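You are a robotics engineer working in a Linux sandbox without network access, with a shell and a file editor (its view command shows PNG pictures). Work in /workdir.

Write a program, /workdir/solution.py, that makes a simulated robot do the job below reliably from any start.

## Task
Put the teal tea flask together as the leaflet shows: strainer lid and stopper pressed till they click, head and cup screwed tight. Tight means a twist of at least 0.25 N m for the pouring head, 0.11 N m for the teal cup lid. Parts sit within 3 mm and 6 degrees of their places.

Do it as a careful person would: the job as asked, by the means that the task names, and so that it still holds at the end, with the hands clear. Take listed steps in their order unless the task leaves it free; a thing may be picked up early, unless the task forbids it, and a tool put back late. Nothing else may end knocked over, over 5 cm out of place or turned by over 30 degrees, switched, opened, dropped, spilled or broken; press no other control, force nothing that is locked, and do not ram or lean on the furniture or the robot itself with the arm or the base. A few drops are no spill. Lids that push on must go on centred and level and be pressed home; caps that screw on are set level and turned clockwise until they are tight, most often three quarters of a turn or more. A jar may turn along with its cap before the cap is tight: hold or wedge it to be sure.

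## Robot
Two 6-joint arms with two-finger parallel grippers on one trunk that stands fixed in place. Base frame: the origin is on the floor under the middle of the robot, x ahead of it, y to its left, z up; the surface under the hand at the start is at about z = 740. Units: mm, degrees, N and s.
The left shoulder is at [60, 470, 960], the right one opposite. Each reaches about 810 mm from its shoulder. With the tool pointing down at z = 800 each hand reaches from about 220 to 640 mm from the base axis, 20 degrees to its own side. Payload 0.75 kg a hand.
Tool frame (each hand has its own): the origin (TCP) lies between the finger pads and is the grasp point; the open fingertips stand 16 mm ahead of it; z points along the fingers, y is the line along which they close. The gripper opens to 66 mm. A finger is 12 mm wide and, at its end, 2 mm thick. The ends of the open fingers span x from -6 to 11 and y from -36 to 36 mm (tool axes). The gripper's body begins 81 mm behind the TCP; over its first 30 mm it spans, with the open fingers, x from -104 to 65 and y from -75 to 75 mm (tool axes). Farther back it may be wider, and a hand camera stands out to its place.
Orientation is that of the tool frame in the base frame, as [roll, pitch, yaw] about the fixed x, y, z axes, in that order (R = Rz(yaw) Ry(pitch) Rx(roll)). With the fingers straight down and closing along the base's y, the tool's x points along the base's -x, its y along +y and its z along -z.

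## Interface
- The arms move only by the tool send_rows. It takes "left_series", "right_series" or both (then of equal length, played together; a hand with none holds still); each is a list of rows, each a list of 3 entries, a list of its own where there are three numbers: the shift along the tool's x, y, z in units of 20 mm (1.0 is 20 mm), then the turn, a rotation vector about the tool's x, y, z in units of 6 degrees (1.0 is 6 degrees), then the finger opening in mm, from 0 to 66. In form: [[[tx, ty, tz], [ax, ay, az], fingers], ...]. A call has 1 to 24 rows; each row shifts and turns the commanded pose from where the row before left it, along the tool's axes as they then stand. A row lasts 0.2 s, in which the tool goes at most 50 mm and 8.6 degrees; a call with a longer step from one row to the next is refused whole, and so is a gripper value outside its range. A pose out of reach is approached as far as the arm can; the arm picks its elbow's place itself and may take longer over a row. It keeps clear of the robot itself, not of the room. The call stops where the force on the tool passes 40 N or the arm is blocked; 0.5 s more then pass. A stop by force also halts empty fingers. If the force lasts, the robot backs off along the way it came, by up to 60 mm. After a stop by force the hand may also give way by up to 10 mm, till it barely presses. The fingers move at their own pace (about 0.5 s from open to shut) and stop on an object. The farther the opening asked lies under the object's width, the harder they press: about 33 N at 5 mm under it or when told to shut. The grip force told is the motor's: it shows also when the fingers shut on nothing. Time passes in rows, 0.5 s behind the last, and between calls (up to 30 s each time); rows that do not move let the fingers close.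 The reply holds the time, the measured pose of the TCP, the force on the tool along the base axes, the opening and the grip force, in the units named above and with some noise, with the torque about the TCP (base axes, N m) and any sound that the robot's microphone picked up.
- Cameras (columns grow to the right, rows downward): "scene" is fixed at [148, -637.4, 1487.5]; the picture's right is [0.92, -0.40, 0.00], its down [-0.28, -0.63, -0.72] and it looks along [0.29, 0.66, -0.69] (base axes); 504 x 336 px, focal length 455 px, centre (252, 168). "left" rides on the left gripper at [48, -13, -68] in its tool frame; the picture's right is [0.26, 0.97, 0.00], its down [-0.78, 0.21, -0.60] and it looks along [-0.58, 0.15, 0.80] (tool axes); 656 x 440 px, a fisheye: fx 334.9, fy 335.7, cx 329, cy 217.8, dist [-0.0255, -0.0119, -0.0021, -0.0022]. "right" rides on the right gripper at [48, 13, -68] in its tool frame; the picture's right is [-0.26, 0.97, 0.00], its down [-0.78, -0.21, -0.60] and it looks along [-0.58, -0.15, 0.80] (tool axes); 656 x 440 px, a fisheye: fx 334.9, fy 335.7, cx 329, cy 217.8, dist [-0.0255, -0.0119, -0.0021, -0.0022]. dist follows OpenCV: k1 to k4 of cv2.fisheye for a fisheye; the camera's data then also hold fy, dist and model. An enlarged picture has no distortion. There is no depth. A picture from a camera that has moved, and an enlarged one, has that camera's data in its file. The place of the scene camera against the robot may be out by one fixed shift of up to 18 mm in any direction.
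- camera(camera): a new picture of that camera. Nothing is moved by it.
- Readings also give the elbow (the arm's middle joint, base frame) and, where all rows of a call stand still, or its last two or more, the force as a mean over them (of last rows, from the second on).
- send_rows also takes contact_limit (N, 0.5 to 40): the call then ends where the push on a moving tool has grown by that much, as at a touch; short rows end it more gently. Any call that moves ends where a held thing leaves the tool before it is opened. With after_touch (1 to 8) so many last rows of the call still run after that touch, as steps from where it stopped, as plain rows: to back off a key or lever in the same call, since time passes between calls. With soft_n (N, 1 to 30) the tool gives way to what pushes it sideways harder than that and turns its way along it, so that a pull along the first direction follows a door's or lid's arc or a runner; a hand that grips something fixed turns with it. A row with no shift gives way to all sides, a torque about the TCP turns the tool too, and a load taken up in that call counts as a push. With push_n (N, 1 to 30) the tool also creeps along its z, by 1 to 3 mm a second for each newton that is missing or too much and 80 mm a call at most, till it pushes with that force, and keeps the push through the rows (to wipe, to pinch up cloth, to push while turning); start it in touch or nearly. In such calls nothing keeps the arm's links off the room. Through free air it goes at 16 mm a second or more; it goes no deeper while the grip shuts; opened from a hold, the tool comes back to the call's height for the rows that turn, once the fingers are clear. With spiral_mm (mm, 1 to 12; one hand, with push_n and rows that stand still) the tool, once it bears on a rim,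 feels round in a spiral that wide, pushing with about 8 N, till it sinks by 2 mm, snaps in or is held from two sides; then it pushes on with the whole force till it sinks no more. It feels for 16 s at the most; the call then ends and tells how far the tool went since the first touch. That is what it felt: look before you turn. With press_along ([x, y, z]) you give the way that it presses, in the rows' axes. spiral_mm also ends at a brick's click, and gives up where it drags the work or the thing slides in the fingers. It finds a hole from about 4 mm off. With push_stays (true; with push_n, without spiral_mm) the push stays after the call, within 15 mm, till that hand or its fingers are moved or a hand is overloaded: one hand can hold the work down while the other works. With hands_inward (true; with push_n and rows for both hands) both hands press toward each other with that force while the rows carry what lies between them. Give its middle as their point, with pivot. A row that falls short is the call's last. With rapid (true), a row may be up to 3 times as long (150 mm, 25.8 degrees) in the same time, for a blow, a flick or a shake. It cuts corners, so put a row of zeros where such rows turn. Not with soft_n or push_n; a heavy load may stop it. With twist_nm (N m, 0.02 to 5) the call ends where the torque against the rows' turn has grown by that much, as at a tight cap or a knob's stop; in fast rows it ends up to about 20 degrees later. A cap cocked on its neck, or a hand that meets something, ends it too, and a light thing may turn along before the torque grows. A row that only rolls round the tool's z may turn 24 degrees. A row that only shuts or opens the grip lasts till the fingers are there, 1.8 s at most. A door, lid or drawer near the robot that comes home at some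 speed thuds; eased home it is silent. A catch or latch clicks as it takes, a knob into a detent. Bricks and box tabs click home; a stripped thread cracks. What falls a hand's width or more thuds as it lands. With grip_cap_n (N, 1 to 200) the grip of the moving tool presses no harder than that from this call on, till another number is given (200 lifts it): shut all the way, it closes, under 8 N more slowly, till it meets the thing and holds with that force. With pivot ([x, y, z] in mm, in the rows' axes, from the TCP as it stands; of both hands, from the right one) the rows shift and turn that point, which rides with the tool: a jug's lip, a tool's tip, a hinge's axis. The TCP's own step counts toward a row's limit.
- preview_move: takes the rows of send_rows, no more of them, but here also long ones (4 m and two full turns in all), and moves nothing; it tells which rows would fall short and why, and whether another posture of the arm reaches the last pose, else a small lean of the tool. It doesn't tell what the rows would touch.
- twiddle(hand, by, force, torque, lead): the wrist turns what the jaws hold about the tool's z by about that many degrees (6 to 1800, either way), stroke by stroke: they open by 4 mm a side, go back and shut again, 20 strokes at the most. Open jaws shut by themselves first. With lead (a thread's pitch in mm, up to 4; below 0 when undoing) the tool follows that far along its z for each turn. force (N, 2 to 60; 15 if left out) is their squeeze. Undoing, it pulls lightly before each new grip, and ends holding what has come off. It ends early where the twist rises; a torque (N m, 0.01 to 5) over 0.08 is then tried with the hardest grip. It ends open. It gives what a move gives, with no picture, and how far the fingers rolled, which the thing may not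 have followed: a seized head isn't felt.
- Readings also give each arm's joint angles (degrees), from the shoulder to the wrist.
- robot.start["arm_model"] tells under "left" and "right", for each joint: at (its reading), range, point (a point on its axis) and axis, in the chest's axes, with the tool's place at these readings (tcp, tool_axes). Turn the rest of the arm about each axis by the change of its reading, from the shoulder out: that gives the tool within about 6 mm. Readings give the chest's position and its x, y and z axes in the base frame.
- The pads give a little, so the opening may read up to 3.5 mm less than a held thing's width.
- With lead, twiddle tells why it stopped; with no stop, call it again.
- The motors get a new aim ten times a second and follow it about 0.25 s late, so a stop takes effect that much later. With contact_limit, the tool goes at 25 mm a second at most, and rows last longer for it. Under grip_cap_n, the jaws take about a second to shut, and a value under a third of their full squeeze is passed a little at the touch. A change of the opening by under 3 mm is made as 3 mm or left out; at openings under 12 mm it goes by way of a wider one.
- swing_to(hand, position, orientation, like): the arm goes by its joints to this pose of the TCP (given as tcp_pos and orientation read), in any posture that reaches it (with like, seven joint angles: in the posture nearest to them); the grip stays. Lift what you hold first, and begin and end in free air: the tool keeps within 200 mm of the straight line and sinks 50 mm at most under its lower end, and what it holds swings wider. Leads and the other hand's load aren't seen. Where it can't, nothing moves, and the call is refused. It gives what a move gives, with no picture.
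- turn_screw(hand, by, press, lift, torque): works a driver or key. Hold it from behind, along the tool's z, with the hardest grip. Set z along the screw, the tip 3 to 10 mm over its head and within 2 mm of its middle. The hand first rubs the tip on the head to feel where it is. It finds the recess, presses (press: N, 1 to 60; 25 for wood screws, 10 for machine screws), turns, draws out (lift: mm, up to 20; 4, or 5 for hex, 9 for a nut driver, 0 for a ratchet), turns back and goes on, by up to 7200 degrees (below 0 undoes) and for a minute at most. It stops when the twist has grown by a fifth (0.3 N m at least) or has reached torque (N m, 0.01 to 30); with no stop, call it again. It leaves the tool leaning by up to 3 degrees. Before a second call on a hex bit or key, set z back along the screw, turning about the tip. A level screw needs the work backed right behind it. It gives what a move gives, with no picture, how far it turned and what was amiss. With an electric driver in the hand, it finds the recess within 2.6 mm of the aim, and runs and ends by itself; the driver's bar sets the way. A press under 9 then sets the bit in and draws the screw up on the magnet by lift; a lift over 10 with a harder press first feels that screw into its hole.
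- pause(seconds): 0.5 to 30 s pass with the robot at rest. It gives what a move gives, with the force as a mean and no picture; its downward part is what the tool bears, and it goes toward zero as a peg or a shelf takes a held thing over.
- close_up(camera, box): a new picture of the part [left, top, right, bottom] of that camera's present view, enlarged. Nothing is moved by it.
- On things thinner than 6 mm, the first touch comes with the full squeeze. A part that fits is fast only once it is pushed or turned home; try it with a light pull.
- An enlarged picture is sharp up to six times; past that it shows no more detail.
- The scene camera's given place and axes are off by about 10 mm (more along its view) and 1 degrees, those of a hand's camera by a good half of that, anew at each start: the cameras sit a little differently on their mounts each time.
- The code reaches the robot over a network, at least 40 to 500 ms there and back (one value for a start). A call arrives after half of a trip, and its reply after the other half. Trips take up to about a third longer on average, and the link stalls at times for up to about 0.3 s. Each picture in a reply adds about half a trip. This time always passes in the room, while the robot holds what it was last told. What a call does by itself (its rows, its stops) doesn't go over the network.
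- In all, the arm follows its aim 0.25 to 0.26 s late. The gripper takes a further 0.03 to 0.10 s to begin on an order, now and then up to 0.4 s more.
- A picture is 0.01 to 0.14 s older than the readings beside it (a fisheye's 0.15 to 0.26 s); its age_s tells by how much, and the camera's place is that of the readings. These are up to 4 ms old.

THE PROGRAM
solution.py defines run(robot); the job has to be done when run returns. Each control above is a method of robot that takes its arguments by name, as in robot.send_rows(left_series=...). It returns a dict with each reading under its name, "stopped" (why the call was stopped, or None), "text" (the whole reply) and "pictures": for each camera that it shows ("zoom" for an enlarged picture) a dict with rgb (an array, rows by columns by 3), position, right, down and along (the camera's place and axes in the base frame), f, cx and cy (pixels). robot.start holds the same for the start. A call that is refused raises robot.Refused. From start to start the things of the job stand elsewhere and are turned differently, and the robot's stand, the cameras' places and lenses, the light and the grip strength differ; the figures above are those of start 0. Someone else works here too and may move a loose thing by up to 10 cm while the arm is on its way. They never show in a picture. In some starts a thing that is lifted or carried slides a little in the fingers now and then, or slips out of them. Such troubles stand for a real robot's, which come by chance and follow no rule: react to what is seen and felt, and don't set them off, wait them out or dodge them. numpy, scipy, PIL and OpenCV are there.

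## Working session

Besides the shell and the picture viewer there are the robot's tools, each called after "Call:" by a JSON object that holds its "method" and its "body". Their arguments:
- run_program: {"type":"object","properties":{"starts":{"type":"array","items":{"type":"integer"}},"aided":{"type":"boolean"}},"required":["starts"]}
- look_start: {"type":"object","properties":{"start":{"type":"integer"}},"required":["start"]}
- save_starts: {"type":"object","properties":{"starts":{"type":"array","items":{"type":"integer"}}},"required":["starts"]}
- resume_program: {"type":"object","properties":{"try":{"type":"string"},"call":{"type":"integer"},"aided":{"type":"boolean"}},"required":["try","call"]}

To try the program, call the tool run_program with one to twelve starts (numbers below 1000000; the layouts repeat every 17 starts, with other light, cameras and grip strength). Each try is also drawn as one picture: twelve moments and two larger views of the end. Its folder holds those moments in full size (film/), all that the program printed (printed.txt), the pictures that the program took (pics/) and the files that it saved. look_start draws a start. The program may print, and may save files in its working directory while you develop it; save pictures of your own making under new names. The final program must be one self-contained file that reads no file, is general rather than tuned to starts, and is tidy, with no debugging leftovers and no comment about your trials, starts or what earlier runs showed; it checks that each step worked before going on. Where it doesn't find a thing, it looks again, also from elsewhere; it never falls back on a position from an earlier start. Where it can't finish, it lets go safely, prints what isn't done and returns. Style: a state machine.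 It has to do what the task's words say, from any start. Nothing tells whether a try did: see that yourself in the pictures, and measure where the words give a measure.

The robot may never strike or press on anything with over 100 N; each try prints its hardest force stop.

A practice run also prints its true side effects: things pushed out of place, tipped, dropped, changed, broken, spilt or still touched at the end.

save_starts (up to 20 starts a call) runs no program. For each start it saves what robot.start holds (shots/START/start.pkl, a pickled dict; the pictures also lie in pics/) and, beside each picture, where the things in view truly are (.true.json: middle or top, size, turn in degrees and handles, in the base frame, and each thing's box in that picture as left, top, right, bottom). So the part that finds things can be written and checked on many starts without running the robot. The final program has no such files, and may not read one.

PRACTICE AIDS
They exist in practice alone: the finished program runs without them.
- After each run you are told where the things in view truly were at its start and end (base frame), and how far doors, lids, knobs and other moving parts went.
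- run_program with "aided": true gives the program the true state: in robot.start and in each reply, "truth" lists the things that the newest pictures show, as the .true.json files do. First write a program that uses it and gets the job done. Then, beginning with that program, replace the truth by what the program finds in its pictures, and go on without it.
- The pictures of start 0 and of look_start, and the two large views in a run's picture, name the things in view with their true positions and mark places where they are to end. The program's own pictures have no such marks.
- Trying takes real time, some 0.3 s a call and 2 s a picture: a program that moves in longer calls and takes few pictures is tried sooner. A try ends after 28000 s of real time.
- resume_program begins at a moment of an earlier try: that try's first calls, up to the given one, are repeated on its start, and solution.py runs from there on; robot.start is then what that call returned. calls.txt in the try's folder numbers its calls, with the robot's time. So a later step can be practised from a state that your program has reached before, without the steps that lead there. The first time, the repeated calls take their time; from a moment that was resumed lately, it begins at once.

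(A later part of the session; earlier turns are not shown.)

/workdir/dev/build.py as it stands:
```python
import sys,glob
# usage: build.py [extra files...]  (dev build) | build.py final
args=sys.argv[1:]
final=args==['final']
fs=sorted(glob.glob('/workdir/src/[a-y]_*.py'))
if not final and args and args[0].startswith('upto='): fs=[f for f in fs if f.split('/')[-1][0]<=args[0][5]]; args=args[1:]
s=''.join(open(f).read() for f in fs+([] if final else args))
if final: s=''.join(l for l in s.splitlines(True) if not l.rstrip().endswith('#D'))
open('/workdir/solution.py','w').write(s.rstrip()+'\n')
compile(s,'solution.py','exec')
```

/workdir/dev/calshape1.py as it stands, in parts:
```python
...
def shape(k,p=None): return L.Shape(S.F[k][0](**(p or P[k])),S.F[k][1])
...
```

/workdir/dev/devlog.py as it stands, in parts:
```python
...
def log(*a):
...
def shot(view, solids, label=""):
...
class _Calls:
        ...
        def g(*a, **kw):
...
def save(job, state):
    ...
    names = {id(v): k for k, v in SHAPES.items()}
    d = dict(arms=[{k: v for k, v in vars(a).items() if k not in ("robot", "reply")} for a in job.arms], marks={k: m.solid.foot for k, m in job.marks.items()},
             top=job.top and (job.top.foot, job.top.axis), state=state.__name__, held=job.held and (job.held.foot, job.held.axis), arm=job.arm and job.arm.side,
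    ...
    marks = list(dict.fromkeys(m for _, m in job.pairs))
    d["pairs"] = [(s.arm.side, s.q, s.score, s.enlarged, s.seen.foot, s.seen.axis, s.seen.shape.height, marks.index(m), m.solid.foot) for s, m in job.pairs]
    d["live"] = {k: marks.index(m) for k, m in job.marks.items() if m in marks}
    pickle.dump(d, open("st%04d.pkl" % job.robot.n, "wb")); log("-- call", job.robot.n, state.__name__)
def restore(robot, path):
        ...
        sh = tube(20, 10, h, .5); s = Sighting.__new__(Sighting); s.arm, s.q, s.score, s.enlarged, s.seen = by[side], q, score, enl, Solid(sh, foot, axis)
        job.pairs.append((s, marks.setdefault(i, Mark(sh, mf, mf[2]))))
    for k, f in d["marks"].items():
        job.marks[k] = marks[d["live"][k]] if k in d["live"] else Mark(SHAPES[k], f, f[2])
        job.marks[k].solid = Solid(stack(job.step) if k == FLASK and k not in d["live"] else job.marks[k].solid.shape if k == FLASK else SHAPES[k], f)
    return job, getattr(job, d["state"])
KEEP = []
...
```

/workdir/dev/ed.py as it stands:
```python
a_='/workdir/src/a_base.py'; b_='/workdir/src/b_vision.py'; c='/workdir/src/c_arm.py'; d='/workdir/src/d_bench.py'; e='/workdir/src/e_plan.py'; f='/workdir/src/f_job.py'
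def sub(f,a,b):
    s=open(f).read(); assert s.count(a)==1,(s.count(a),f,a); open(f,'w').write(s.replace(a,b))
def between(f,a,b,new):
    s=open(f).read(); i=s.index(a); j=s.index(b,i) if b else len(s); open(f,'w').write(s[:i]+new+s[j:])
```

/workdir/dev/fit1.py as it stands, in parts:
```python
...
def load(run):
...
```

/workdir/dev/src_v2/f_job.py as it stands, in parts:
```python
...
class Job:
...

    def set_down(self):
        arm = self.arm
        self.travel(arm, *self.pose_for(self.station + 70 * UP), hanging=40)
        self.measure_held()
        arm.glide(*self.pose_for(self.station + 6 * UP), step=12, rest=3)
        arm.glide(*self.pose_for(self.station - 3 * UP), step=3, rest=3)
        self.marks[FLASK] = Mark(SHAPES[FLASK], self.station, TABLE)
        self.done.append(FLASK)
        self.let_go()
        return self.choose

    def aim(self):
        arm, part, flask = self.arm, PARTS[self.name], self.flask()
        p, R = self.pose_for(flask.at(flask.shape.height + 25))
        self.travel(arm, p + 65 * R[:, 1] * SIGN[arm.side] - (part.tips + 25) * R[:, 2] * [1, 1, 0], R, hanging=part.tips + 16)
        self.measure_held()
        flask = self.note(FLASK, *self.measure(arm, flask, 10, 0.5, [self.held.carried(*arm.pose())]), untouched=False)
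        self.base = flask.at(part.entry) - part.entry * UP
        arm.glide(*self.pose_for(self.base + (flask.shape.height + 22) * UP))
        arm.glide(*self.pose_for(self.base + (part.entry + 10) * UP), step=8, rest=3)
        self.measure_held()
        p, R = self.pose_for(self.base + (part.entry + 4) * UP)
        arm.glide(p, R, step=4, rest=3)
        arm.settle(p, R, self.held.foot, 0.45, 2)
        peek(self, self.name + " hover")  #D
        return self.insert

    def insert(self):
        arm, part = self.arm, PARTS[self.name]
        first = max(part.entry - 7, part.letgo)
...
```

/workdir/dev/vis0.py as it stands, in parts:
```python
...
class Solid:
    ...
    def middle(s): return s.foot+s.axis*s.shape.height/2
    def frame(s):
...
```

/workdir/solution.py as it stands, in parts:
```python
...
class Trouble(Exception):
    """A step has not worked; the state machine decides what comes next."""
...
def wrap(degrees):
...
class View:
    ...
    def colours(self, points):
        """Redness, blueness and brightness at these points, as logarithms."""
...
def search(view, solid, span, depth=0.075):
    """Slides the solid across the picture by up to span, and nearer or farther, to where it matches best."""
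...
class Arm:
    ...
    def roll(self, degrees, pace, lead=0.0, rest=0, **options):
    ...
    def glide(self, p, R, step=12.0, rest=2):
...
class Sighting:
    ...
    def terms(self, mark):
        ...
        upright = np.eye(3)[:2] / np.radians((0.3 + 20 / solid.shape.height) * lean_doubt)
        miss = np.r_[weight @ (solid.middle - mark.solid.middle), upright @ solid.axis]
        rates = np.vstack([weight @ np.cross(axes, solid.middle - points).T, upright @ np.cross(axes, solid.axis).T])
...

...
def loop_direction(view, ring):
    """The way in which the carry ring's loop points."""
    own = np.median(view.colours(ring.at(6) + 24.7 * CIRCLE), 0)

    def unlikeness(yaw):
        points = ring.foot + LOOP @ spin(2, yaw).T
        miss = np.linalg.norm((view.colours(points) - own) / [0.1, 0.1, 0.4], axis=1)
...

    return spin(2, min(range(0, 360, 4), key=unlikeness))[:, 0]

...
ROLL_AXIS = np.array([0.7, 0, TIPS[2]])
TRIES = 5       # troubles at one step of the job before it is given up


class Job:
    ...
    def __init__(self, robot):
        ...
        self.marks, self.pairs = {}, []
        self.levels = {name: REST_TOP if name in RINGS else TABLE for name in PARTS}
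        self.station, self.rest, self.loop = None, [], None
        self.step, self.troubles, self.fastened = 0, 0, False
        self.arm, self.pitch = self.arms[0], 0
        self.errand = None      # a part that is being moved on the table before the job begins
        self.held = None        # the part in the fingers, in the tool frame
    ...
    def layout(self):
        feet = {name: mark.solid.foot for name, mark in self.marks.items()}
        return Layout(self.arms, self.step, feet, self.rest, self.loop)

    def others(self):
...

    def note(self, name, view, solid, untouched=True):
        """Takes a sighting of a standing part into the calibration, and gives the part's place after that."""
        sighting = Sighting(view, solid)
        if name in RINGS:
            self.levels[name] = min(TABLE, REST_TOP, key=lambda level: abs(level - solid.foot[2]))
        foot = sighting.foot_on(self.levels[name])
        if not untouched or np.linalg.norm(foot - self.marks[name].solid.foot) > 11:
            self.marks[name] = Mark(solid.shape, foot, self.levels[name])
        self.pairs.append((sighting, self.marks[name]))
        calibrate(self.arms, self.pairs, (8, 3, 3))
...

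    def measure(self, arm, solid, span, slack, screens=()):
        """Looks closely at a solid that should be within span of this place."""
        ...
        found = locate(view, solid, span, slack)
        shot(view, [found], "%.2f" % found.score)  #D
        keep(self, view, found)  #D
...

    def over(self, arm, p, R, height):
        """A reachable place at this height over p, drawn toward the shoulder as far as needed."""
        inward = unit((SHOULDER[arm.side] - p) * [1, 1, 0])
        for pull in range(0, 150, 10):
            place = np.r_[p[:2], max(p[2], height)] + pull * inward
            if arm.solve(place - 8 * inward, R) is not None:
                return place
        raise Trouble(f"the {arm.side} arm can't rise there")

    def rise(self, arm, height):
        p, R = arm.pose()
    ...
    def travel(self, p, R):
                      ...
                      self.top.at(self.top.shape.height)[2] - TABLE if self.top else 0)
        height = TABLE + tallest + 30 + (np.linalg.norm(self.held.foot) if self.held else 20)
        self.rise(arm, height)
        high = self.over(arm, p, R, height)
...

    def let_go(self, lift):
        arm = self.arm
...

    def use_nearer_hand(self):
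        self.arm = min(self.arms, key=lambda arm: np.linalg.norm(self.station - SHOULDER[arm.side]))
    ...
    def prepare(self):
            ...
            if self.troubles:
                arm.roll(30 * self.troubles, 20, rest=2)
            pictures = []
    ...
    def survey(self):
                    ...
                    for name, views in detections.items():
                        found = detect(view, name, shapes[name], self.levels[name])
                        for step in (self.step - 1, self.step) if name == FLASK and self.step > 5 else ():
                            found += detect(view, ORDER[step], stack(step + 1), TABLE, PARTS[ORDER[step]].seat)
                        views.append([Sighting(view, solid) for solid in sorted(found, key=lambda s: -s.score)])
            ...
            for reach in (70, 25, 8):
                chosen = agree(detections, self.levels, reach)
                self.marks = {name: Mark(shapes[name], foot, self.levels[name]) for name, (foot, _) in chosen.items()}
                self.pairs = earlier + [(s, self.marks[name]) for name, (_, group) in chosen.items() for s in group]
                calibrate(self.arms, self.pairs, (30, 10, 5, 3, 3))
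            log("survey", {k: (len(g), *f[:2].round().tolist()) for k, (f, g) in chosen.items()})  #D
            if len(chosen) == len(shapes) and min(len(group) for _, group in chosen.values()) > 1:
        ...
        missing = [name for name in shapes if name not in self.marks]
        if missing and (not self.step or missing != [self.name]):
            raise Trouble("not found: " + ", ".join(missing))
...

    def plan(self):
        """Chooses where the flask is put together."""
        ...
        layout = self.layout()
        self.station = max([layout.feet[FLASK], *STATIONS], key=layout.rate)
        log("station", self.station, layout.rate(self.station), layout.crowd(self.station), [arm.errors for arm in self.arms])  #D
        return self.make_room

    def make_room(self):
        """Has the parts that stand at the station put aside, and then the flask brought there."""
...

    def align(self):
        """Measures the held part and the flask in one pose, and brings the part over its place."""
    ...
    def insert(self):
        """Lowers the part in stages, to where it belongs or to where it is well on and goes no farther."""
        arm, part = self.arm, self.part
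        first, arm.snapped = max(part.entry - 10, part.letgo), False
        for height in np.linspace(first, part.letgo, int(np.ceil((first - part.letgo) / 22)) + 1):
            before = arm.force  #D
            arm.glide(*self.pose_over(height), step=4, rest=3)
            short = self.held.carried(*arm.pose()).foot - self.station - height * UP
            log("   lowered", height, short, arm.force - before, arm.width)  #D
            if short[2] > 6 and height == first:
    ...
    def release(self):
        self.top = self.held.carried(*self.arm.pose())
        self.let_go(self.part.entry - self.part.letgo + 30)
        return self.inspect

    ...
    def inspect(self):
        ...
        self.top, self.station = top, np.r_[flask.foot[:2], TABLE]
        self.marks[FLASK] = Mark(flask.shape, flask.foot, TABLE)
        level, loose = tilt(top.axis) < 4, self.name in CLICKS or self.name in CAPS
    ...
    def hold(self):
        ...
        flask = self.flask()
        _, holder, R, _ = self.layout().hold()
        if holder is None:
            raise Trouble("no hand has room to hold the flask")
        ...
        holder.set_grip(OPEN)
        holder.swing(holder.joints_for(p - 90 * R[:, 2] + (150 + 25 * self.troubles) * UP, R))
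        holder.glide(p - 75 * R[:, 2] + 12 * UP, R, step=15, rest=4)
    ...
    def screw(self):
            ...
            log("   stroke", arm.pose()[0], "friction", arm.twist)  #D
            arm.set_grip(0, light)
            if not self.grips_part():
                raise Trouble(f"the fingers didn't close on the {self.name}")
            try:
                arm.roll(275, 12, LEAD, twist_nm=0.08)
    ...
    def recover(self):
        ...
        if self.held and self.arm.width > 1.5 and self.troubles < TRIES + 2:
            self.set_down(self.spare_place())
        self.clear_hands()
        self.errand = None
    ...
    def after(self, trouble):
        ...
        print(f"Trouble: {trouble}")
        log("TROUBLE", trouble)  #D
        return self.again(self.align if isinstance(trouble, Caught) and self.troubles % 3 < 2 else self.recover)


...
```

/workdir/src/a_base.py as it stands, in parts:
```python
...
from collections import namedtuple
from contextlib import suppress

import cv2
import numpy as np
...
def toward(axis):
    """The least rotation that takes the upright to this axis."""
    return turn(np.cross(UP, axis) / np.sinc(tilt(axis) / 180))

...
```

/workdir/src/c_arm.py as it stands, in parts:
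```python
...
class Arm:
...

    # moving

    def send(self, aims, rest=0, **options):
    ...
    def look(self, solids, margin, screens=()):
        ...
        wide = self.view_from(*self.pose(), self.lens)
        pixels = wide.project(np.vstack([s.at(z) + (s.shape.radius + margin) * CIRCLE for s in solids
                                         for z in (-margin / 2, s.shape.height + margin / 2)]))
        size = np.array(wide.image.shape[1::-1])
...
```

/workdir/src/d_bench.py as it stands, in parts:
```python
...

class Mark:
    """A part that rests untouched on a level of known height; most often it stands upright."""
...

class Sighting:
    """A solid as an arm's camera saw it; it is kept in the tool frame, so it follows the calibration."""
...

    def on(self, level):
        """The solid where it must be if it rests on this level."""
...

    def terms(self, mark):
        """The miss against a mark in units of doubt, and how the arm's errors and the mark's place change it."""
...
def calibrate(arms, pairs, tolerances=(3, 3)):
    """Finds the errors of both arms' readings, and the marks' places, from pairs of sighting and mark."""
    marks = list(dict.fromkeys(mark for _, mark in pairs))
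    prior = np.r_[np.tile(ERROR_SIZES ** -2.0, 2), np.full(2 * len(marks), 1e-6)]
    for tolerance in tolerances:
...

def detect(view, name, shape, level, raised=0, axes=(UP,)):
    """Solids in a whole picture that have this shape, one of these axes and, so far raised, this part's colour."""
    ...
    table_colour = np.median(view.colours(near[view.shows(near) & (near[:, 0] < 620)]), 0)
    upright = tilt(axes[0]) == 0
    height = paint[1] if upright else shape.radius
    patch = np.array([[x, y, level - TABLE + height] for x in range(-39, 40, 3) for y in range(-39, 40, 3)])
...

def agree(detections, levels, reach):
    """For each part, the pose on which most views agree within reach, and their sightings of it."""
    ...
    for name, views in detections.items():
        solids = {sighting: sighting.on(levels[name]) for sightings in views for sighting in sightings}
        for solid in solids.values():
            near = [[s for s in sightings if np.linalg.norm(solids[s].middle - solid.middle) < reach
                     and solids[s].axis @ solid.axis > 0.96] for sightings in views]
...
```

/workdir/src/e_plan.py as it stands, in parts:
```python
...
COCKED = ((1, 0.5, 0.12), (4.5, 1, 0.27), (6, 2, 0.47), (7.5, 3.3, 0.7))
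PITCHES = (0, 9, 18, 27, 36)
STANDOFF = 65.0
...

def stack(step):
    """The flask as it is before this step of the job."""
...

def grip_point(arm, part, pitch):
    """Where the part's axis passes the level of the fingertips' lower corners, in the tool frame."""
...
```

```bash
cd /workdir && python3 - <<'E'
import sys; sys.path.insert(0,'dev')
from ed import *
sub(a_,'''    return turn(np.cross(UP, axis) / np.sinc(tilt(axis) / 180))''','''    return spin(2, heading(axis)) @ spin(1, tilt(axis)) @ spin(2, -heading(axis))''')
sub(a_,'from contextlib import suppress\n','from contextlib import suppress\nfrom functools import lru_cache\n')
sub(c,'''s.at(z) + (s.shape.radius + margin) * CIRCLE for s in solids
                                         for z in''','''s.at(z) + (s.shape.radius + margin) * CIRCLE @ s.frame.T for s in solids
                                         for z in''')
sub(c,'''    # moving
''','''    def over(self, p, R, height):
        """A reachable place at this height over p, drawn toward the shoulder as far as needed, or None."""
        inward = unit((SHOULDER[self.side] - p) * [1, 1, 0])
        places = (np.r_[p[:2], max(p[2], height)] + pull * inward for pull in range(0, 150, 10))
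        return next((place for place in places if self.solve(place - 8 * inward, R) is not None), None)

    # moving
''')
between(d,'class Mark:','class Sighting','''def at_rest(solid, rest):
    """A solid as it rests near this pose: on the table or, if it is a ring, flat on the posts of the rings' rest."""
    axis = solid.axis if 10 < tilt(solid.axis) < 170 else UP * np.sign(solid.axis[2])
    over_rest = not rest or min(np.linalg.norm(solid.middle[:2] - post[:2]) for post in rest) < 19
    level = REST_TOP if solid.shape.height < 7 and axis[2] == 1 and over_rest else TABLE
    return Solid(solid.shape, solid.foot, axis).resting(solid.middle, level)


class Mark:
    """A part that rests untouched in one place."""

    def __init__(self, solid):
        self.solid = solid


''')
between(d,'    def on(self, level):','    def terms','''    def placed(self, rest):
        """The solid where it must be if it is at rest."""
        p, R = self.arm.pose(self.q)
        eye, solid = p + R @ (CAMERA_PLACE[self.arm.side] + self.arm.mount[:3]), self.seen.carried(p, R)
        ray, drop = solid.middle - eye, at_rest(solid, rest).middle[2] - solid.middle[2]
        return at_rest(solid.moved(ray * drop / ray[2]), rest)

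''')
sub(d,'def agree(detections, levels, reach):','def agree(detections, rest, reach):')
sub(d,'sighting.on(levels[name])','sighting.placed(rest)')
sub(d,'def detect(view, name, shape, level, raised=0, axes=(UP,)):','def detect(view, name, shape, axes=(UP,), raised=0):')
sub(d,'''    upright = tilt(axes[0]) == 0
''','''    upright, level = tilt(axes[0]) == 0, REST_TOP if name in RINGS else TABLE
''')
sub(d,'''    marks = list(dict.fromkeys(mark for _, mark in pairs))
''','''    pairs = [(sighting, mark) for sighting, mark in pairs if tilt(mark.solid.axis) < 1]
    marks = list(dict.fromkeys(mark for _, mark in pairs))
''')
sub(d,'''marks' places, from pairs of sighting and mark."""''','''upright marks' places, from pairs of sighting and mark."""''')
sub(d,'and the upright',"and the upright")

between(e,'PITCHES = ','def stack(','''# Where a fallen part is gripped across: the height on its axis, and its width there.
WAISTS = {FLASK: (65, 52), "grip sleeve": (25, 59), "leaf basket": (55, 41), "strainer lid": (7.4, 41),
          "pouring head": (31, 49.8), "red stopper": (12.5, 30), "cup lid": (28, 58)}
STANDOFF = 65.0
STATIONS = [np.array([x, y, TABLE]) for x in (280, 305, 330) for y in range(-120, 121, 20)]
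SPARE_PLACES = [np.array([x, y, TABLE]) for x in range(280, 490, 40) for y in range(-360, 361, 40)]
GAP = 55.0              # the room that a part needs round its axis where it is put down
STAND_EDGE = 184.0      # a low hand has to stay this far ahead of the robot's middle
HOLD_HEIGHT, HOLD_POINT = 74.0, TIPS - [0, 0, 5]
WRIST = np.array([[x, y, z] for x in (-38, 0, 38) for y in (-38, 0, 38) for z in (-165, -205)])
# R: the tool's axes; point: the point of the tool that comes to this height on the part's axis.
Grip = namedtuple("Grip", "score arm R pitch height point width", defaults=[None] * 4)
NO_GRIP = Grip(-100, None, None)


''')
between(e,'def grip_point(',None,'''@lru_cache
def hand(opening):
    """Points of the hand in the tool frame."""
    return np.array([[x, y, z] for x in np.linspace(-104, 65, 6) for y in np.linspace(-75, 75, 5) for z in (-81, -125)]
                    + [[x, y, -58] for x in (30, 66) for y in (-36, 0, 36)]
                    + [point for which in (-1, 1) for piece in (FINGER, FINGER_ROOT, (FINGER + FINGER[1]) / 2)
                       for point in finger_points(piece, which, opening)])


def opening_for(width):
    return min(width + 22, OPEN)


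def floats(height, R, opening):
    """Whether the hand stays off the table with the TCP at this height."""
    points = hand(opening)
    return (height + points @ R[2] > TABLE + np.minimum(0.2 * (TIPS[2] - points[:, 2]), 7) - 0.5).all()


def room_along(arm, path, R, posts, opening=OPEN, farthest=0.0):
    """The hand's least gap on a path: to posts, to the robot's stand, and to where the leaflet may lean."""
    if any(arm.solve(spot, R) is None for spot in path):
        return -1
    points, wrist = (np.vstack([piece @ R.T + spot for spot in path]) for piece in (hand(opening), WRIST))
    out, high = points[:, 0], points[:, 2] - TABLE
    return min(clearance(np.vstack([points, wrist]), posts), np.maximum(out - STAND_EDGE, high - 110).min(),
               (max(600, farthest + 25) + 0.364 * high - out).min())


def ease(arm, p, R, posts, opening, farthest=0.0):
    """How well a hand gets to a pose at the table and away from it; 30 at best."""
    if not floats(p[2], R, opening):
        return -np.inf
    path = [p, p - STANDOFF / 2 * R[:, 2], p - STANDOFF * R[:, 2], p + 70 * UP]
    room = room_along(arm, path, R, posts, opening, farthest)
    if room <= 0 or arm.over(p, R, TABLE + 250) is None:
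        return -np.inf
    joints = np.abs([arm.solve(spot, R) for spot in path])
    return (min(room, 22) + min(room, 8) - 0.04 * joints[:, 5].max() - 0.1 * joints[:, 3].max()
            - 0.6 * max(36 - joints[:, 2].min(), 0) - max(joints[:, 3].max() - 75, 0))


def landings(name, held, opening):
    """The pitches at which a held part can be let go, with tolls for the handling that it then still needs."""
    found = []
    for pitch in np.arange(-48, 61, 3.0):
        R = leaning(0, pitch)
        solid = held.carried(np.zeros(3), R)
        angle = tilt(solid.axis)
        if floats(TABLE + solid.extent(-UP) - solid.middle[2], R, opening):
            tolls = [angle] * int(angle < (60 if name == "strainer lid" else 16))
            tolls += [50 + abs(angle - 90)] * int(abs(angle - 90) < 16) + [100 + 180 - angle] * int(angle > 130)
            found += [(toll + 0.1 * abs(pitch), pitch) for toll in tolls]
    return sorted(found)


def standing_grips(name, arm, pitches):
    """Grips from above in the frame of the part: the lower corners of the fingertips come to their height on it."""
    part = PARTS[name]
    for pitch in pitches:
        sine, cosine = np.sin(np.radians(pitch)), np.cos(np.radians(pitch))
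        point = TIPS + [5 * abs(sine) * sine, part.wall * SIGN[arm.side], 5 * abs(sine) * cosine]
        toll = abs(pitch) * {SEAL: 0.8, CARRY_RING: 0.5}.get(name, 0.25)
        yield Grip(-toll, arm, leaning(0, pitch), pitch, part.tips, point, part.width)


def lying_grips(name, arm):
    """Grips on a fallen part in its own frame: across it, or end to end so as to move it."""
    shape, (waist, width) = SHAPES[name], WAISTS[name]
    grips = [Grip(0, arm, leaning(0, pitch), pitch, waist, HOLD_POINT, width) for pitch in range(-175, 180, 10)]
    grips += [Grip(-10, arm, leaning(0, 90) @ spin(2, roll), 0, shape.height / 2, TIPS + (shape.radius - 13) * UP,
                   shape.height) for roll in (-90, 90) if 40 < shape.height < 61]
    for grip in grips:
        held = Solid(shape, np.zeros(3)).within(grip.height * UP - grip.R @ grip.point, grip.R)
        for toll, _ in landings(name, held, opening_for(grip.width))[:1]:
            yield grip._replace(score=grip.score - 0.5 * toll)


class Layout(namedtuple("Layout", "arms step solids rest loop")):
    """The table before a step of the job: how the flask and the loose parts rest, and the posts of the rings' rest."""

    def moved(self, name, foot):
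        return self._replace(solids={**self.solids, name: Solid(SHAPES[name], foot)})

    def loose(self):
        return [name for name in ORDER[max(self.step, 1):] if name in self.solids]

    def fallen(self):
        return [name for name in [FLASK, *self.loose()] if tilt(self.solids[name].axis) > 60]

    def post(self, name):
        solid = self.solids[name]
        radius = np.hypot(solid.shape.radius, solid.shape.height / 2 * np.hypot(*solid.axis[:2]))
        top = TABLE + stack(self.step).height if name == FLASK else solid.middle[2] + solid.extent(UP)
        return [*solid.middle[:2], radius, top]

    def posts(self, *but):
        """What is on the table, but for the named parts; the flask's wide post covers the ring's loop."""
        posts = [self.post(name) for name in [FLASK, *self.loose()] if name not in but]
        if FLASK not in but and self.step > ORDER.index(CARRY_RING):
            posts.append([*self.solids[FLASK].foot[:2], 57, TABLE + 110])
        on_rest = any(self.solids[name].foot[2] > TABLE + 1 for name in RINGS if name in but and name in self.solids)
        return posts if on_rest else posts + self.rest

    def crowd(self, station):
        """The loose parts that leave the flask no room at this station."""
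        return [name for name in self.loose() if clearance(station[None], self.post(name)) < GAP]

    def best(self, name, grips, solid, posts):
        """The best of these grips, each tried at all turns about the part's axis."""
        lean, best = toward(solid.axis) if tilt(solid.axis) > 4 else np.eye(3), NO_GRIP
        farthest = solid.middle[0] + solid.extent(np.array([1.0, 0, 0]))
        for grip in sorted(grips, key=lambda grip: -grip.score):
            for yaw in range(0, 360, 10) if grip.score + 30 > best.score else ():
                R = lean @ spin(2, yaw) @ grip.R
                if R[2, 2] > -0.4 or (name == CARRY_RING and abs(R[:, 1] @ self.loop) > 0.45):
                    continue
                score = grip.score + ease(grip.arm, solid.at(grip.height) - R @ grip.point, R, posts,
                                          opening_for(grip.width), farthest)
                if name == SEAL:    # it is best pinched at its high side
                    score -= 60 * (R[2, 1] * SIGN[grip.arm.side] + np.sin(np.radians(tilt(solid.axis))))
                if score > best.score:
                    best = grip._replace(score=score, R=R)
        return best

    def grip(self, name, station, top=None):
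        """How a part is best taken so that the same grip brings it to the station; it may lie on top of the flask."""
        if name in self.fallen():
            return NO_GRIP
        goal = station + (PARTS[name].tips + (stack(self.step).height + 30 if self.step else 70)) * UP
        grips = [grip for arm in self.arms for grip in standing_grips(name, arm, range(0, 37, 9))
                 if serves(arm, goal, grip.pitch)]
        return self.best(name, grips, top or self.solids[name], self.posts(name, FLASK) if top else self.posts(name))

    def grip_aside(self, name):
        """How a part is best taken so as to put it down somewhere else, upright if that can be done."""
        grips = [grip for arm in self.arms for grip in
                 (lying_grips(name, arm) if name in self.fallen() else standing_grips(name, arm, range(-36, 55, 9)))]
        return self.best(name, grips, self.solids[name], self.posts(name))

    def landing(self, name, arm, held, station):
        """The best place and tool axes for putting a held part down, or None; the flask goes to the station."""
        posts, opening = self.posts(name) + self.rest, opening_for(arm.width)
        blocked = posts + [[*station[:2], 45, TABLE]] * (name != FLASK)
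        gaps = [(min(np.linalg.norm(place[:2] - post[:2]) - post[2] for post in blocked), place) for place in SPARE_PLACES]
        options = []
        for toll, pitch in landings(name, held, opening):
            if options and toll > options[0][0] + 8:
                break
            upright = tilt(leaning(0, pitch) @ held.axis) < 60
            free = [(gap, place) for gap, place in gaps if gap > (GAP if upright else held.shape.height / 2 + GAP)]
            for gap, place in free + [(400, station)] * (name == FLASK and upright and not self.crowd(station)):
                out = (place - SHOULDER[arm.side]) * [1, 1, 0]
                for yaw in range(0, 360, 30) if np.linalg.norm(out) < 640 else ():
                    R = leaning(heading(out) + yaw, pitch)
                    solid = held.carried(np.zeros(3), R).resting(place, TABLE)
                    score = ease(arm, solid.foot - R @ held.foot, R, posts, opening) - toll
                    score += 0.3 * (gap if place is station else min(gap, 100)) - 0.1 * max(np.linalg.norm(out), 420)
                    if score > -np.inf:     # a lying part is best stood up with its top toward the arm
                        options.append((toll, score - 20 * solid.axis @ unit(out), place, R, upright))
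        best = {tuple(option[2]): option[1:] for option in sorted(options, key=lambda option: option[1])}
        best = sorted(best.values(), key=lambda option: -option[0])[:8]
        if not best:
            return None
        if name != FLASK:
            best.sort(key=lambda option: -option[0] - (option[3] and self.moved(name, option[1]).rate(station)))
        return best[0][1:3]

    def hold(self):
        """How one hand best holds the flask from the side while the other one turns this step's cap."""
        foot, posts, best = self.solids[FLASK].foot, self.posts(FLASK, ORDER[self.step]), NO_GRIP
        for holder, turner in (self.arms, self.arms[::-1]):
            for swerve in range(-20, 41, 5) if serves(turner, foot + 205 * UP, 0) else ():
                R = leaning(heading(foot - SHOULDER[holder.side]) - swerve * SIGN[holder.side], 85)
                path = [foot + HOLD_HEIGHT * UP - R @ HOLD_POINT - back * R[:, 2] for back in (0, 40, 80)]
                room = room_along(holder, path, R, posts)
                margin = min((hand(OPEN) @ R.T + spot)[:, 0].min() for spot in path) - STAND_EDGE - 13
                score = 14 + min(room, margin, 16) - 0.25 * abs(swerve)
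                if min(room, margin) > 2 and score > best.score:
                    best = Grip(score, holder, R)
        return best

    def rate(self, station):
        """How well the rest of the job would go with the flask at this station, once there is room there."""
        layout, scores = self, []
        if not self.step:
            crowd = self.crowd(station)
            if set(crowd) & set(RINGS) or clearance(station[None], self.rest) < GAP:
                return -1e4
            layout = self._replace(solids={name: solid for name, solid in self.solids.items() if name not in crowd})
            scores = [self.grip_aside(name).score - 15 for name in crowd]
            if station is not self.solids[FLASK].foot:
                scores.append(layout.grip(FLASK, station).score - 5)
        for step in range(max(self.step, 1), len(ORDER)):
            layout = layout.moved(FLASK, station)._replace(step=step)
            if ORDER[step] in layout.solids:    # a part that no grip brings there is put nearer first
                scores.append(max(layout.grip(ORDER[step], station).score, -20))
            if ORDER[step] in CAPS:
                scores.append(layout.hold().score)
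        return sum(score - 30 for score in scores) + 2 * min(scores)
''')
E
cat dev/plan1.py; sed -n 1,40p src/e_plan.py | tail -22
```

```text
import sys; sys.path.insert(0,'/workdir/dev')
from off import *
from multiprocessing import Pool
L=lib(); L.log=lambda *a:0
LAY=pickle.load(open('/workdir/dev/layouts.pkl','rb'))
def one(n):
    lay=LAY[n]
    r=types.SimpleNamespace(start=pickle.load(open(f'/workdir/shots/{n%17}/start.pkl','rb')))
    job=L.Job(r); job.marks={k:L.Mark(L.SHAPES[k],lay[k],job.levels[k]) for k in L.PARTS}
    t=time.time(); job.plan(); st=job.station
    out='%2d %s %s rate %.0f |'%(n,lay['flask body'][:2],st[:2],job.layout().rate(st))
    while job.make_room()==job.take:
        k=job.name; g=job.layout().grip(k,st if k==L.FLASK else None); s=job.marks[k].solid
        job.arm,job.pitch=g.arm,g.pitch; job.held=s.within(s.at(L.PARTS[k].tips)-g.R@L.grip_point(g.arm,L.PARTS[k],g.pitch),g.R)
        pl=st if k==L.FLASK else job.spare_place(); job.marks[k]=L.Mark(s.shape,pl,740)
        out+=' %s %s/%d->%s'%(k.split()[-1],g.arm.side[0],g.pitch,pl[:2])
    out+=' |'
    for i,k in list(enumerate(L.ORDER))[1:]:
        job.step=i; lo=job.layout(); s=job.marks[k].solid; g=lo.grip(k,st)
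        if g.arm is None: out+=' FAIL'; continue
        p=s.at(L.PARTS[k].tips)-g.R@L.grip_point(g.arm,L.PARTS[k],g.pitch)
        out+=' %s%.0f/%d'%(g.arm.side[0],L.clearance(L.HAND@g.R.T+p,lo.posts(k)),g.pitch)
        if k in L.CAPS:
            h=lo.hold()
            out+=' [%s]'%('NONE' if h.arm is None else '%s%.0f'%(h.arm.side[0],L.wrap(L.heading(st-L.SHOULDER[h.arm.side])-L.heading(h.R[:,2]))*L.SIGN[h.arm.side]))
    return out+' %.0fs'%(time.time()-t)
if __name__=='__main__':
    import os
    with Pool(os.cpu_count()) as p:
        for o in p.imap(one,list(LAY)): print(o,flush=True)
ORDER = list(PARTS)
# Rings, and the slope at which they are hooked over the neck.
RINGS = {SEAL: 0.3, CARRY_RING: 0.2}
# Parts that click: the opening of the fingers that press them, and the height of the face that they press on.
CLICKS = {"strainer lid": (21, 9), "red stopper": (12, 18.5)}
# Caps: the twist in N m that makes them tight, and the grips with which they are run down and tightened.
CAPS = {"pouring head": (0.25, 12, 30), "cup lid": (0.11, 8, 25)}
LEAD, SPARE_TWIST = 3.0, 0.16

# Ways in which a part may lie cocked on the neck: how much lower, how far aside and how steeply.
COCKED = ((1, 0.5, 0.12), (4.5, 1, 0.27), (6, 2, 0.47), (7.5, 3.3, 0.7))
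# Where a fallen part is gripped across: the height on its axis, and its width there.
WAISTS = {FLASK: (65, 52), "grip sleeve": (25, 59), "leaf basket": (55, 41), "strainer lid": (7.4, 41),
          "pouring head": (31, 49.8), "red stopper": (12.5, 30), "cup lid": (28, 58)}
STANDOFF = 65.0
STATIONS = [np.array([x, y, TABLE]) for x in (280, 305, 330) for y in range(-120, 121, 20)]
SPARE_PLACES = [np.array([x, y, TABLE]) for x in range(280, 490, 40) for y in range(-360, 361, 40)]
GAP = 55.0              # the room that a part needs round its axis where it is put down
STAND_EDGE = 184.0      # a low hand has to stay this far ahead of the robot's middle
HOLD_HEIGHT, HOLD_POINT = 74.0, TIPS - [0, 0, 5]
WRIST = np.array([[x, y, z] for x in (-38, 0, 38) for y in (-38, 0, 38) for z in (-165, -205)])
# R: the tool's axes; point: the point of the tool that comes to this height on the part's axis.
```

```bash
cd /workdir && python3 - <<'E'
import sys; sys.path.insert(0,'dev')
from ed import *
sub(d,'weight @ (solid.middle - mark.solid.middle)','weight @ (solid.middle - mark.solid.at(solid.shape.height / 2))')
sub(d,'np.linalg.norm(solids[s].middle - solid.middle) < reach','np.linalg.norm((solids[s].middle - solid.middle)[:2]) < reach')
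between(e,'    def landing(','    def hold(','''    def landing(self, name, arm, held, station):
        """The best place and tool axes for putting a held part down, or None; the flask goes to the station."""
        posts, opening, options = self.posts(name) + self.rest, opening_for(arm.width), {}
        taken = posts + [[*station[:2], 45, TABLE]] * (name != FLASK)
        for toll, pitch in landings(name, held, opening):
            upright = tilt(leaning(0, pitch) @ held.axis) < 60
            for place in SPARE_PLACES + [station] * (name == FLASK and upright):
                gap, out = clearance(place[None], taken), (place - SHOULDER[arm.side]) * [1, 1, 0]
                for yaw in range(0, 360, 30) if gap > GAP + (not upright) * held.shape.height / 2 else ():
                    R = leaning(heading(out) + yaw, pitch)
                    solid = held.carried(np.zeros(3), R).resting(place, TABLE)
                    score = (ease(arm, solid.foot - R @ held.foot, R, posts, opening) + 0.3 * min(gap, 100)
                             - 0.1 * max(np.linalg.norm(out), 420) + 200 * (place is station)
                             - 20 * solid.axis @ unit(out))     # a lying part is best stood up from its near end
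                    if score > options.get(tuple(place), [-np.inf])[0]:
                        options[tuple(place)] = score, place, R
            if options:
                best = sorted(options.values(), key=lambda option: -option[0])[:8]
                if upright and name != FLASK:
                    best.sort(key=lambda option: -option[0] - self.moved(name, option[1]).rate(station))
                return best[0][1:]

''')
sub(f,'''TRIES = 5       # troubles at one step of the job before it is given up
''','''TRIES = 7       # troubles at one step of the job before it is given up
ERRANDS = 16    # how often parts may be moved about on the table in all
''')
sub(f,'''        self.levels = {name: REST_TOP if name in RINGS else TABLE for name in PARTS}
''','')
sub(f,'''        self.step, self.troubles, self.fastened = 0, 0, False
''','''        self.step, self.troubles, self.errands, self.fastened = 0, 0, 0, False
        self.doubtful = set()   # parts that may have fallen over
''')
sub(f,'''a part that is being moved on the table before the job begins''','''a part that is being moved on the table''')
sub(f,'''        feet = {name: mark.solid.foot for name, mark in self.marks.items()}
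        return Layout(self.arms, self.step, feet, self.rest, self.loop)''','''        solids = {name: mark.solid for name, mark in self.marks.items()}
        return Layout(self.arms, self.step, solids, self.rest, self.loop)''')
between(f,'    def note(','        self.pairs.append((sighting','''    def note(self, name, view, solid, untouched=True):
        """Takes a sighting of a part at rest into the calibration, and gives the part's pose after that."""
        sighting = Sighting(view, solid)
        placed = sighting.placed(self.rest)
        if not untouched or np.linalg.norm(placed.foot - self.marks[name].solid.foot) > 11:
            self.marks[name] = Mark(placed)
''')
between(f,'    def measure(','        shot(view, [found], "%.2f"','''    def measure(self, arm, solid, span, slack, screens=(), axes=()):
        """Looks closely at a solid that should be within span of this place, and may have one of the other axes."""
        view = arm.look([solid], span + 4 + 8 * bool(axes), screens)
        found = locate(view, solid, span, slack)
        rough = [search(view, at_rest(Solid(solid.shape, solid.middle - axis * solid.shape.height / 2, axis), self.rest), span)
                 for axis in axes]
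        for other in (locate(view, guess, 3, 6) for guess in sorted(rough, key=lambda guess: -guess.score)[:6]):
            log("      other %.2f vs %.2f" % (other.score, found.score), other.axis, found.axis)  #D
            if other.score > found.score + 0.02:
                found = other
''')
between(f,'    def over(','    def rise(','''    def over(self, arm, p, R, height):
        place = arm.over(p, R, height)
        if place is None:
            raise Trouble(f"the {arm.side} arm can't rise there")
        return place

''')
sub(f,'''        height = TABLE + tallest + 30 + (np.linalg.norm(self.held.foot) if self.held else 20)
''','''        ends = [self.held.foot, self.held.at(self.held.shape.height)] if self.held else [20 * UP]
        height = TABLE + tallest + 30 + np.linalg.norm(ends, axis=1).max()
''')
between(f,'    def let_go(','    def use_nearer_hand','''    def set_down(self):
        """Puts the held part down in a free place, upright if the hand can do that, and looks how it rests."""
        arm, name = self.arm, self.name
        with suppress(Trouble):
            self.measure_held()
        landing = self.layout().landing(name, arm, self.held, self.station)
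        if landing is None:
            raise Trouble(f"there is no room to put the {name} down")
        place, R = landing
        log("   landing", name, place, "tool", R[:, 2], "part", R @ self.held.axis)  #D
        self.travel(self.held.carried(np.zeros(3), R).resting(place, TABLE).foot - R @ self.held.foot + 70 * UP, R)
        with suppress(Trouble):
            self.measure_held()
        if tilt(R @ self.held.axis) < 4:
            R = toward(R @ self.held.axis).T @ R
        solid = self.held.carried(np.zeros(3), R).resting(place, TABLE)
        p = solid.foot - R @ self.held.foot
        if not floats(p[2] + 4, R, arm.width):
            raise Trouble(f"the {name} has swung in the fingers")
        arm.glide(p + 8 * UP, R, rest=3)
        arm.glide(p - (0 if name in RINGS else 3) * UP, R, step=3, rest=3)
        arm.set_grip(opening_for(arm.width))
        self.held = None
        self.doubtful.add(name)
        arm.glide(p - STANDOFF * R[:, 2], R, rest=4)
        expected = Solid(solid.shape, place) if tilt(solid.axis) < 60 else solid
        self.note(name, *self.measure(arm, expected, 14, 3, self.others(), [UP, *fallen_axes(name)]), False)

''')
sub(f,'arm.roll(30 * self.troubles, 20, rest=2)','arm.roll(20 * self.troubles, 20, rest=2)')
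sub(f,'''                        found = detect(view, name, shapes[name], self.levels[name])
''','''                        found = detect(view, name, shapes[name])
                        if name in self.doubtful and (name != FLASK or not self.step):
                            found += detect(view, name, shapes[name], fallen_axes(name))
''')
sub(f,'stack(step + 1), TABLE, PARTS[ORDER[step]].seat)','stack(step + 1), raised=PARTS[ORDER[step]].seat)')
sub(f,'''                chosen = agree(detections, self.levels, reach)
                self.marks = {name: Mark(shapes[name], foot, self.levels[name]) for name, (foot, _) in chosen.items()}
''','''                chosen = agree(detections, self.rest, reach)
                self.marks = {name: Mark(Solid(shapes[name], solid.foot, solid.axis)) for name, (solid, _) in chosen.items()}
''')
sub(f,'''{k: (len(g), *f[:2].round().tolist()) for k, (f, g) in chosen.items()})  #D''','''{k: (len(g), *f.middle[:2].round().tolist(), *([round(tilt(f.axis)), round(heading(f.axis))] if tilt(f.axis) > 1 else [])) for k, (f, g) in chosen.items()})  #D''')
between(f,'''        if missing and (not self.step''','    def plan(','''        self.doubtful.update(missing)
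        if missing and (not self.step or missing != [self.name]):
            raise Trouble("not found: " + ", ".join(missing))
        if not self.step:
            return self.plan
        self.station = self.marks[FLASK].solid.foot
        unsure = self.name not in chosen or (len(chosen[self.name][1]) < 3 and self.troubles % 2)
        return self.inspect if unsure or self.top else self.arrange

''')
between(f,'''        self.station = max([layout.feet''','''        log("station"''','''        self.station = max([layout.solids[FLASK].foot] * (FLASK not in layout.fallen()) + STATIONS, key=layout.rate)
''')
between(f,'''        return self.make_room

    def make_room''','    def align(','''        return self.arrange

    def arrange(self):
        """Has fallen parts stood up; before the job, has the station cleared and the flask brought there."""
        layout = self.layout()
        errands = layout.fallen()
        if not self.step:
            astray = np.linalg.norm(layout.solids[FLASK].foot - self.station) > 10
            errands += layout.crowd(self.station) + [FLASK] * int(astray)
        self.errand = next(iter(errands), None)
        return self.take if self.errand or self.step else self.advance

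    def advance(self):
        self.step, self.troubles, self.fastened, self.top = self.step + 1, 0, False, None
        self.doubtful.clear()
        log("==", ORDER[self.step:][:1])  #D
        return self.take if self.step < len(ORDER) else self.finish

    def take(self):
        """Takes a part from the table, or off the flask if it lies there badly."""
        name, layout, planned = self.name, self.layout(), self.top or self.marks[self.name].solid
        grip = layout.grip(name, self.station, self.top) if self.errand in (None, FLASK) else NO_GRIP
        if grip.arm is None and not self.top:
            self.errand, grip = name, layout.grip_aside(name)
        if grip.arm is None:
            raise Trouble(f"no hand has room to take the {name}")
        _, arm, R, self.pitch, height, point, width = grip
        log("   grip", name, arm.side, "score %.0f yaw %.0f pitch %d" % (_, heading(-R[:, 0]), self.pitch), "errand" * bool(self.errand), R[:, 2], width)  #D
        self.arm, screens, slack = arm, self.others(), 5 if self.top or name in self.doubtful else 1
        self.park(self.other)
        arm.set_grip(opening_for(width))
        self.travel(planned.at(height) - R @ point - STANDOFF * R[:, 2], R)
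        axes = [UP, *fallen_axes(name)] if name in self.doubtful and not self.top else ()
        view, solid = self.measure(arm, planned, 14, slack, screens, axes)
        if not self.top:
            solid = self.note(name, view, solid, name not in self.doubtful)
        if name == CARRY_RING:
            self.loop = loop_direction(arm.overview(), solid)
            log("   loop", heading(self.loop), R[:, 1] @ self.loop)  #D
        if (name == CARRY_RING and abs(R[:, 1] @ self.loop) > 0.6) or (axes and solid.axis @ planned.axis < 0.97):
            return self.again(self.arrange)
        if tilt(solid.axis) > 4:
            R = turn(np.cross(planned.axis, solid.axis)) @ R
        p = solid.at(height) - R @ point - (solid.shape.height - height + 12) * R[:, 2]
        arm.glide(p, R, rest=3)
        arm.settle(p, R, TIPS, 1.5, 3)
        solid = self.measure(arm, solid, 4, 1, screens)[1]
        p = solid.at(height) - R @ point
        arm.glide(p, R, step=6, rest=3)
        arm.settle(p, R, TIPS, 1.5, 0.6 if name == SEAL else 1.2)
        held = solid.within(*arm.pose())
        self.squeeze(width, self.part.grip)
        log("   gripped", arm.width, arm.reply[arm.side + "_grasp_force"], held.foot, held.axis)  #D
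        self.held, self.top = held.moved([0, point[1] - held.middle[1], 0]), None
        arm.glide(self.over(arm, p + 70 * UP, R, 0), R)
        return self.put_down if self.errand else self.align

    def put_down(self):
        self.set_down()
        self.errands += 1
        return self.arrange if self.errands < ERRANDS else self.finish

''')
sub(f,'''    def set_down(self):''','''    def squeeze(self, width, force):
        self.arm.set_grip(0, force)
        if not max(width - 4.5, 1.5) < self.arm.width < width + 2:
            raise Trouble(f"the fingers didn't close on the {self.name}")

    def set_down(self):''')
sub(f,'''            arm.set_grip(0, light)
            if not self.grips_part():
                raise Trouble(f"the fingers didn't close on the {self.name}")
''','''            self.squeeze(self.part.width, light)
''')
sub(f,'''        self.top = self.held.carried(*self.arm.pose())
        self.let_go(self.part.entry - self.part.letgo + 30)
''','''        arm, part = self.arm, self.part
        self.top = self.held.carried(*arm.pose())
        arm.set_grip(min(part.width + 16, OPEN))
        self.held = None
        p, R = arm.pose()
        arm.glide(self.over(arm, p + (part.entry - part.letgo + 30) * UP, R, 0), R)
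''')
sub(f,'Mark(flask.shape, flask.foot, TABLE)','Mark(Solid(flask.shape, self.station))')
sub(f,'(150 + 25 * self.troubles) * UP','(150 + 25 * (self.troubles % 4)) * UP')
sub(f,'''        _, holder, R, _ = self.layout().hold()
''','''        holder, R = self.layout().hold()[1:3]
''')
sub(f,'self.set_down(self.spare_place())\n        self.clear_hands()','self.set_down()\n        self.clear_hands()')
sub(f,'''        log("TROUBLE", trouble)  #D
''','''        log("TROUBLE", trouble)  #D
        self.doubtful.update([self.errand] if self.errand else ORDER[self.step:][:1])
''')
sub(d,'points = ring.foot + LOOP @ spin(2, yaw).T','points = ring.foot + LOOP @ (lean @ spin(2, yaw)).T')
sub(d,'''    own = np.median(view.colours(ring.at(6) + 24.7 * CIRCLE), 0)
''','''    lean = toward(ring.axis)
    own = np.median(view.colours(ring.at(6) + 24.7 * CIRCLE @ lean.T), 0)
''')
sub(d,'return spin(2, min(range(0, 360, 4), key=unlikeness))[:, 0]','return lean @ spin(2, min(range(0, 360, 4), key=unlikeness))[:, 0]')
# dev helpers
dv='/workdir/dev/devlog.py'
sub(dv,'marks={k: m.solid.foot for k, m in job.marks.items()},','marks={k: m.solid.foot for k, m in job.marks.items()}, axes={k: m.solid.axis for k, m in job.marks.items()},')
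sub(dv,'marks.index(m), m.solid.foot) for s, m in job.pairs]','marks.index(m), m.solid.foot) for s, m in job.pairs if tilt(m.solid.axis) < 1]')
sub(dv,'d["live"] = {k: marks.index(m) for k, m in job.marks.items() if m in marks}','d["live"] = {k: marks.index(m) for k, m in job.marks.items() if m in marks and tilt(m.solid.axis) < 1}')
sub(dv,'Mark(sh, mf, mf[2])','Mark(Solid(sh, mf))')
between(dv,'        job.marks[k] = marks[d["live"]','    return job, getattr','''        job.marks[k] = marks[d["live"][k]] if k in d["live"] else Mark(None)
        job.marks[k].solid = Solid(stack(job.step) if k == FLASK else SHAPES[k], f, d.get("axes", {}).get(k, UP))
''')
E
python3 dev/build.py dev/devlog.py && python3 -m pyflakes solution.py 2>&1 | head; cat dev/off.py | head -20
cat > dev/plan1.py <<'E'
import sys; sys.path.insert(0,'/workdir/dev')
from lab import *
from multiprocessing import Pool
LAY=pickle.load(open('/workdir/dev/layouts.pkl','rb'))
def mkjob(n):
    lay=LAY[n]; r=types.SimpleNamespace(start=pickle.load(open(f'/workdir/shots/{n%17}/start.pkl','rb')))
    job=Job(r); job.marks={k:Mark(Solid(stack(0) if k==FLASK else SHAPES[k],[*lay[k][:2],REST_TOP if k in RINGS else TABLE])) for k in PARTS}
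    return job
def errand(job,g):
    k=job.name; s=job.marks[k].solid; held=s.within(s.at(g.height)-g.R@g.point,g.R); g.arm.width=g.width
    l=job.layout().landing(k,g.arm,held,job.station)
    if l is None: return None
    s=held.carried(np.zeros(3),l[1]).resting(l[0],TABLE); t=tilt(s.axis)
    s=Solid(s.shape,l[0]) if t<60 else at_rest(s,job.rest)
    job.marks[k]=Mark(s)
    return ' %s %s/%d(%.0f,w%d)->%s t%.0f(%.0f)'%(k.split()[-1],g.arm.side[0],g.pitch,tilt(-g.R[:,2]),g.width,l[0][:2],t,tilt(-l[1][:,2]))
def one(n):
    job=mkjob(n); t=time.time(); job.plan(); st=job.station
    out='%2d %s %s rate %.0f |'%(n,LAY[n]['flask body'][:2],st[:2],job.layout().rate(st))
    while job.arrange()==job.take:
        k=job.name; g=job.layout().grip(k,st) if k==FLASK else job.layout().grip_aside(k)
        out+=errand(job,g)
    out+=' |'
    for i,k in list(enumerate(ORDER))[1:]:
        job.step=i; lo=job.layout(); s=job.marks[k].solid; g=lo.grip(k,st)
        if g.arm is None: out+=' FAIL'; continue
        p=s.at(g.height)-g.R@g.point
        out+=' %s%.0f/%d'%(g.arm.side[0],clearance(hand(opening_for(g.width))@g.R.T+p,lo.posts(k)),g.pitch)
        if k in CAPS:
            h=lo.hold()
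            out+=' [%s]'%('NONE' if h.arm is None else '%s%.0f'%(h.arm.side[0],wrap(heading(st-SHOULDER[h.arm.side])-heading(h.R[:,2]))*SIGN[h.arm.side]))
    return out+' %.0fs'%(time.time()-t)
if __name__=='__main__':
    with Pool(2) as p:
        for o in p.imap(one,list(LAY)[:17]): print(o,flush=True)
E
cd dev; OMP_NUM_THREADS=1 OPENBLAS_NUM_THREADS=1 timeout 570 python3 plan1.py
```

```text
python3.13: No module named pyflakes
import sys,pickle,glob,types,time
import numpy as np
np.set_printoptions(linewidth=200,suppress=True,precision=2)
def lib(upto='y'):
    m=types.ModuleType('lib'); sys.modules['lib']=m
    src=''.join(open(f).read() for f in sorted(glob.glob('/workdir/src/[a-y]_*.py')) if f.split('/')[-1][0]<=upto)
    open('/tmp/lib.py','w').write(src); exec(compile(src,'/tmp/lib.py','exec'),m.__dict__); return m
TN={'teal flask body':'flask body','teal cup lid':'cup lid'}
def truth_feet(things):
    out={}
    for t in things:
        n=TN.get(t['name'],t['name']); c=np.array(t['centre'],float); c[2]=t['foot_top_z'][0] if 'foot_top_z' in t else c[2]-t['size'][2]/2
        if n=='carry ring': c[:2]-=14.5*np.array([np.cos(np.radians(t['yaw'])),np.sin(np.radians(t['yaw']))])
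        out[n]=c
    return out
def fake_arms(L,n):
    r=types.SimpleNamespace(start=pickle.load(open(f'/workdir/shots/{n%17}/start.pkl','rb')))
    return {s:L.Arm(r,s) for s in L.SIGN}
def draw(view,solids,im=None,scale=1,col=(255,255,0)):
    import cv2multiprocessing.pool.RemoteTraceback: 
"""
Traceback (most recent call last):
  File "/workdir/dev/plan1.py", line 22, in one
    out+=errand(job,g)
         ~~~~~~^^^^^^^
  File "/workdir/dev/plan1.py", line 11, in errand
    l=job.layout().landing(k,g.arm,held,job.station)
  File "src", line 1065, in landing
TypeError: can't multiply sequence by non-int of type 'numpy.bool'
"""

The above exception was the direct cause of the following exception:

Traceback (most recent call last):
  File "/workdir/dev/plan1.py", line 35, in <module>
    for o in p.imap(one,list(LAY)[:17]): print(o,flush=True)
             ~~~~~~^^^^^^^^^^^^^^^^^^^^
TypeError: can't multiply sequence by non-int of type 'numpy.bool'
```

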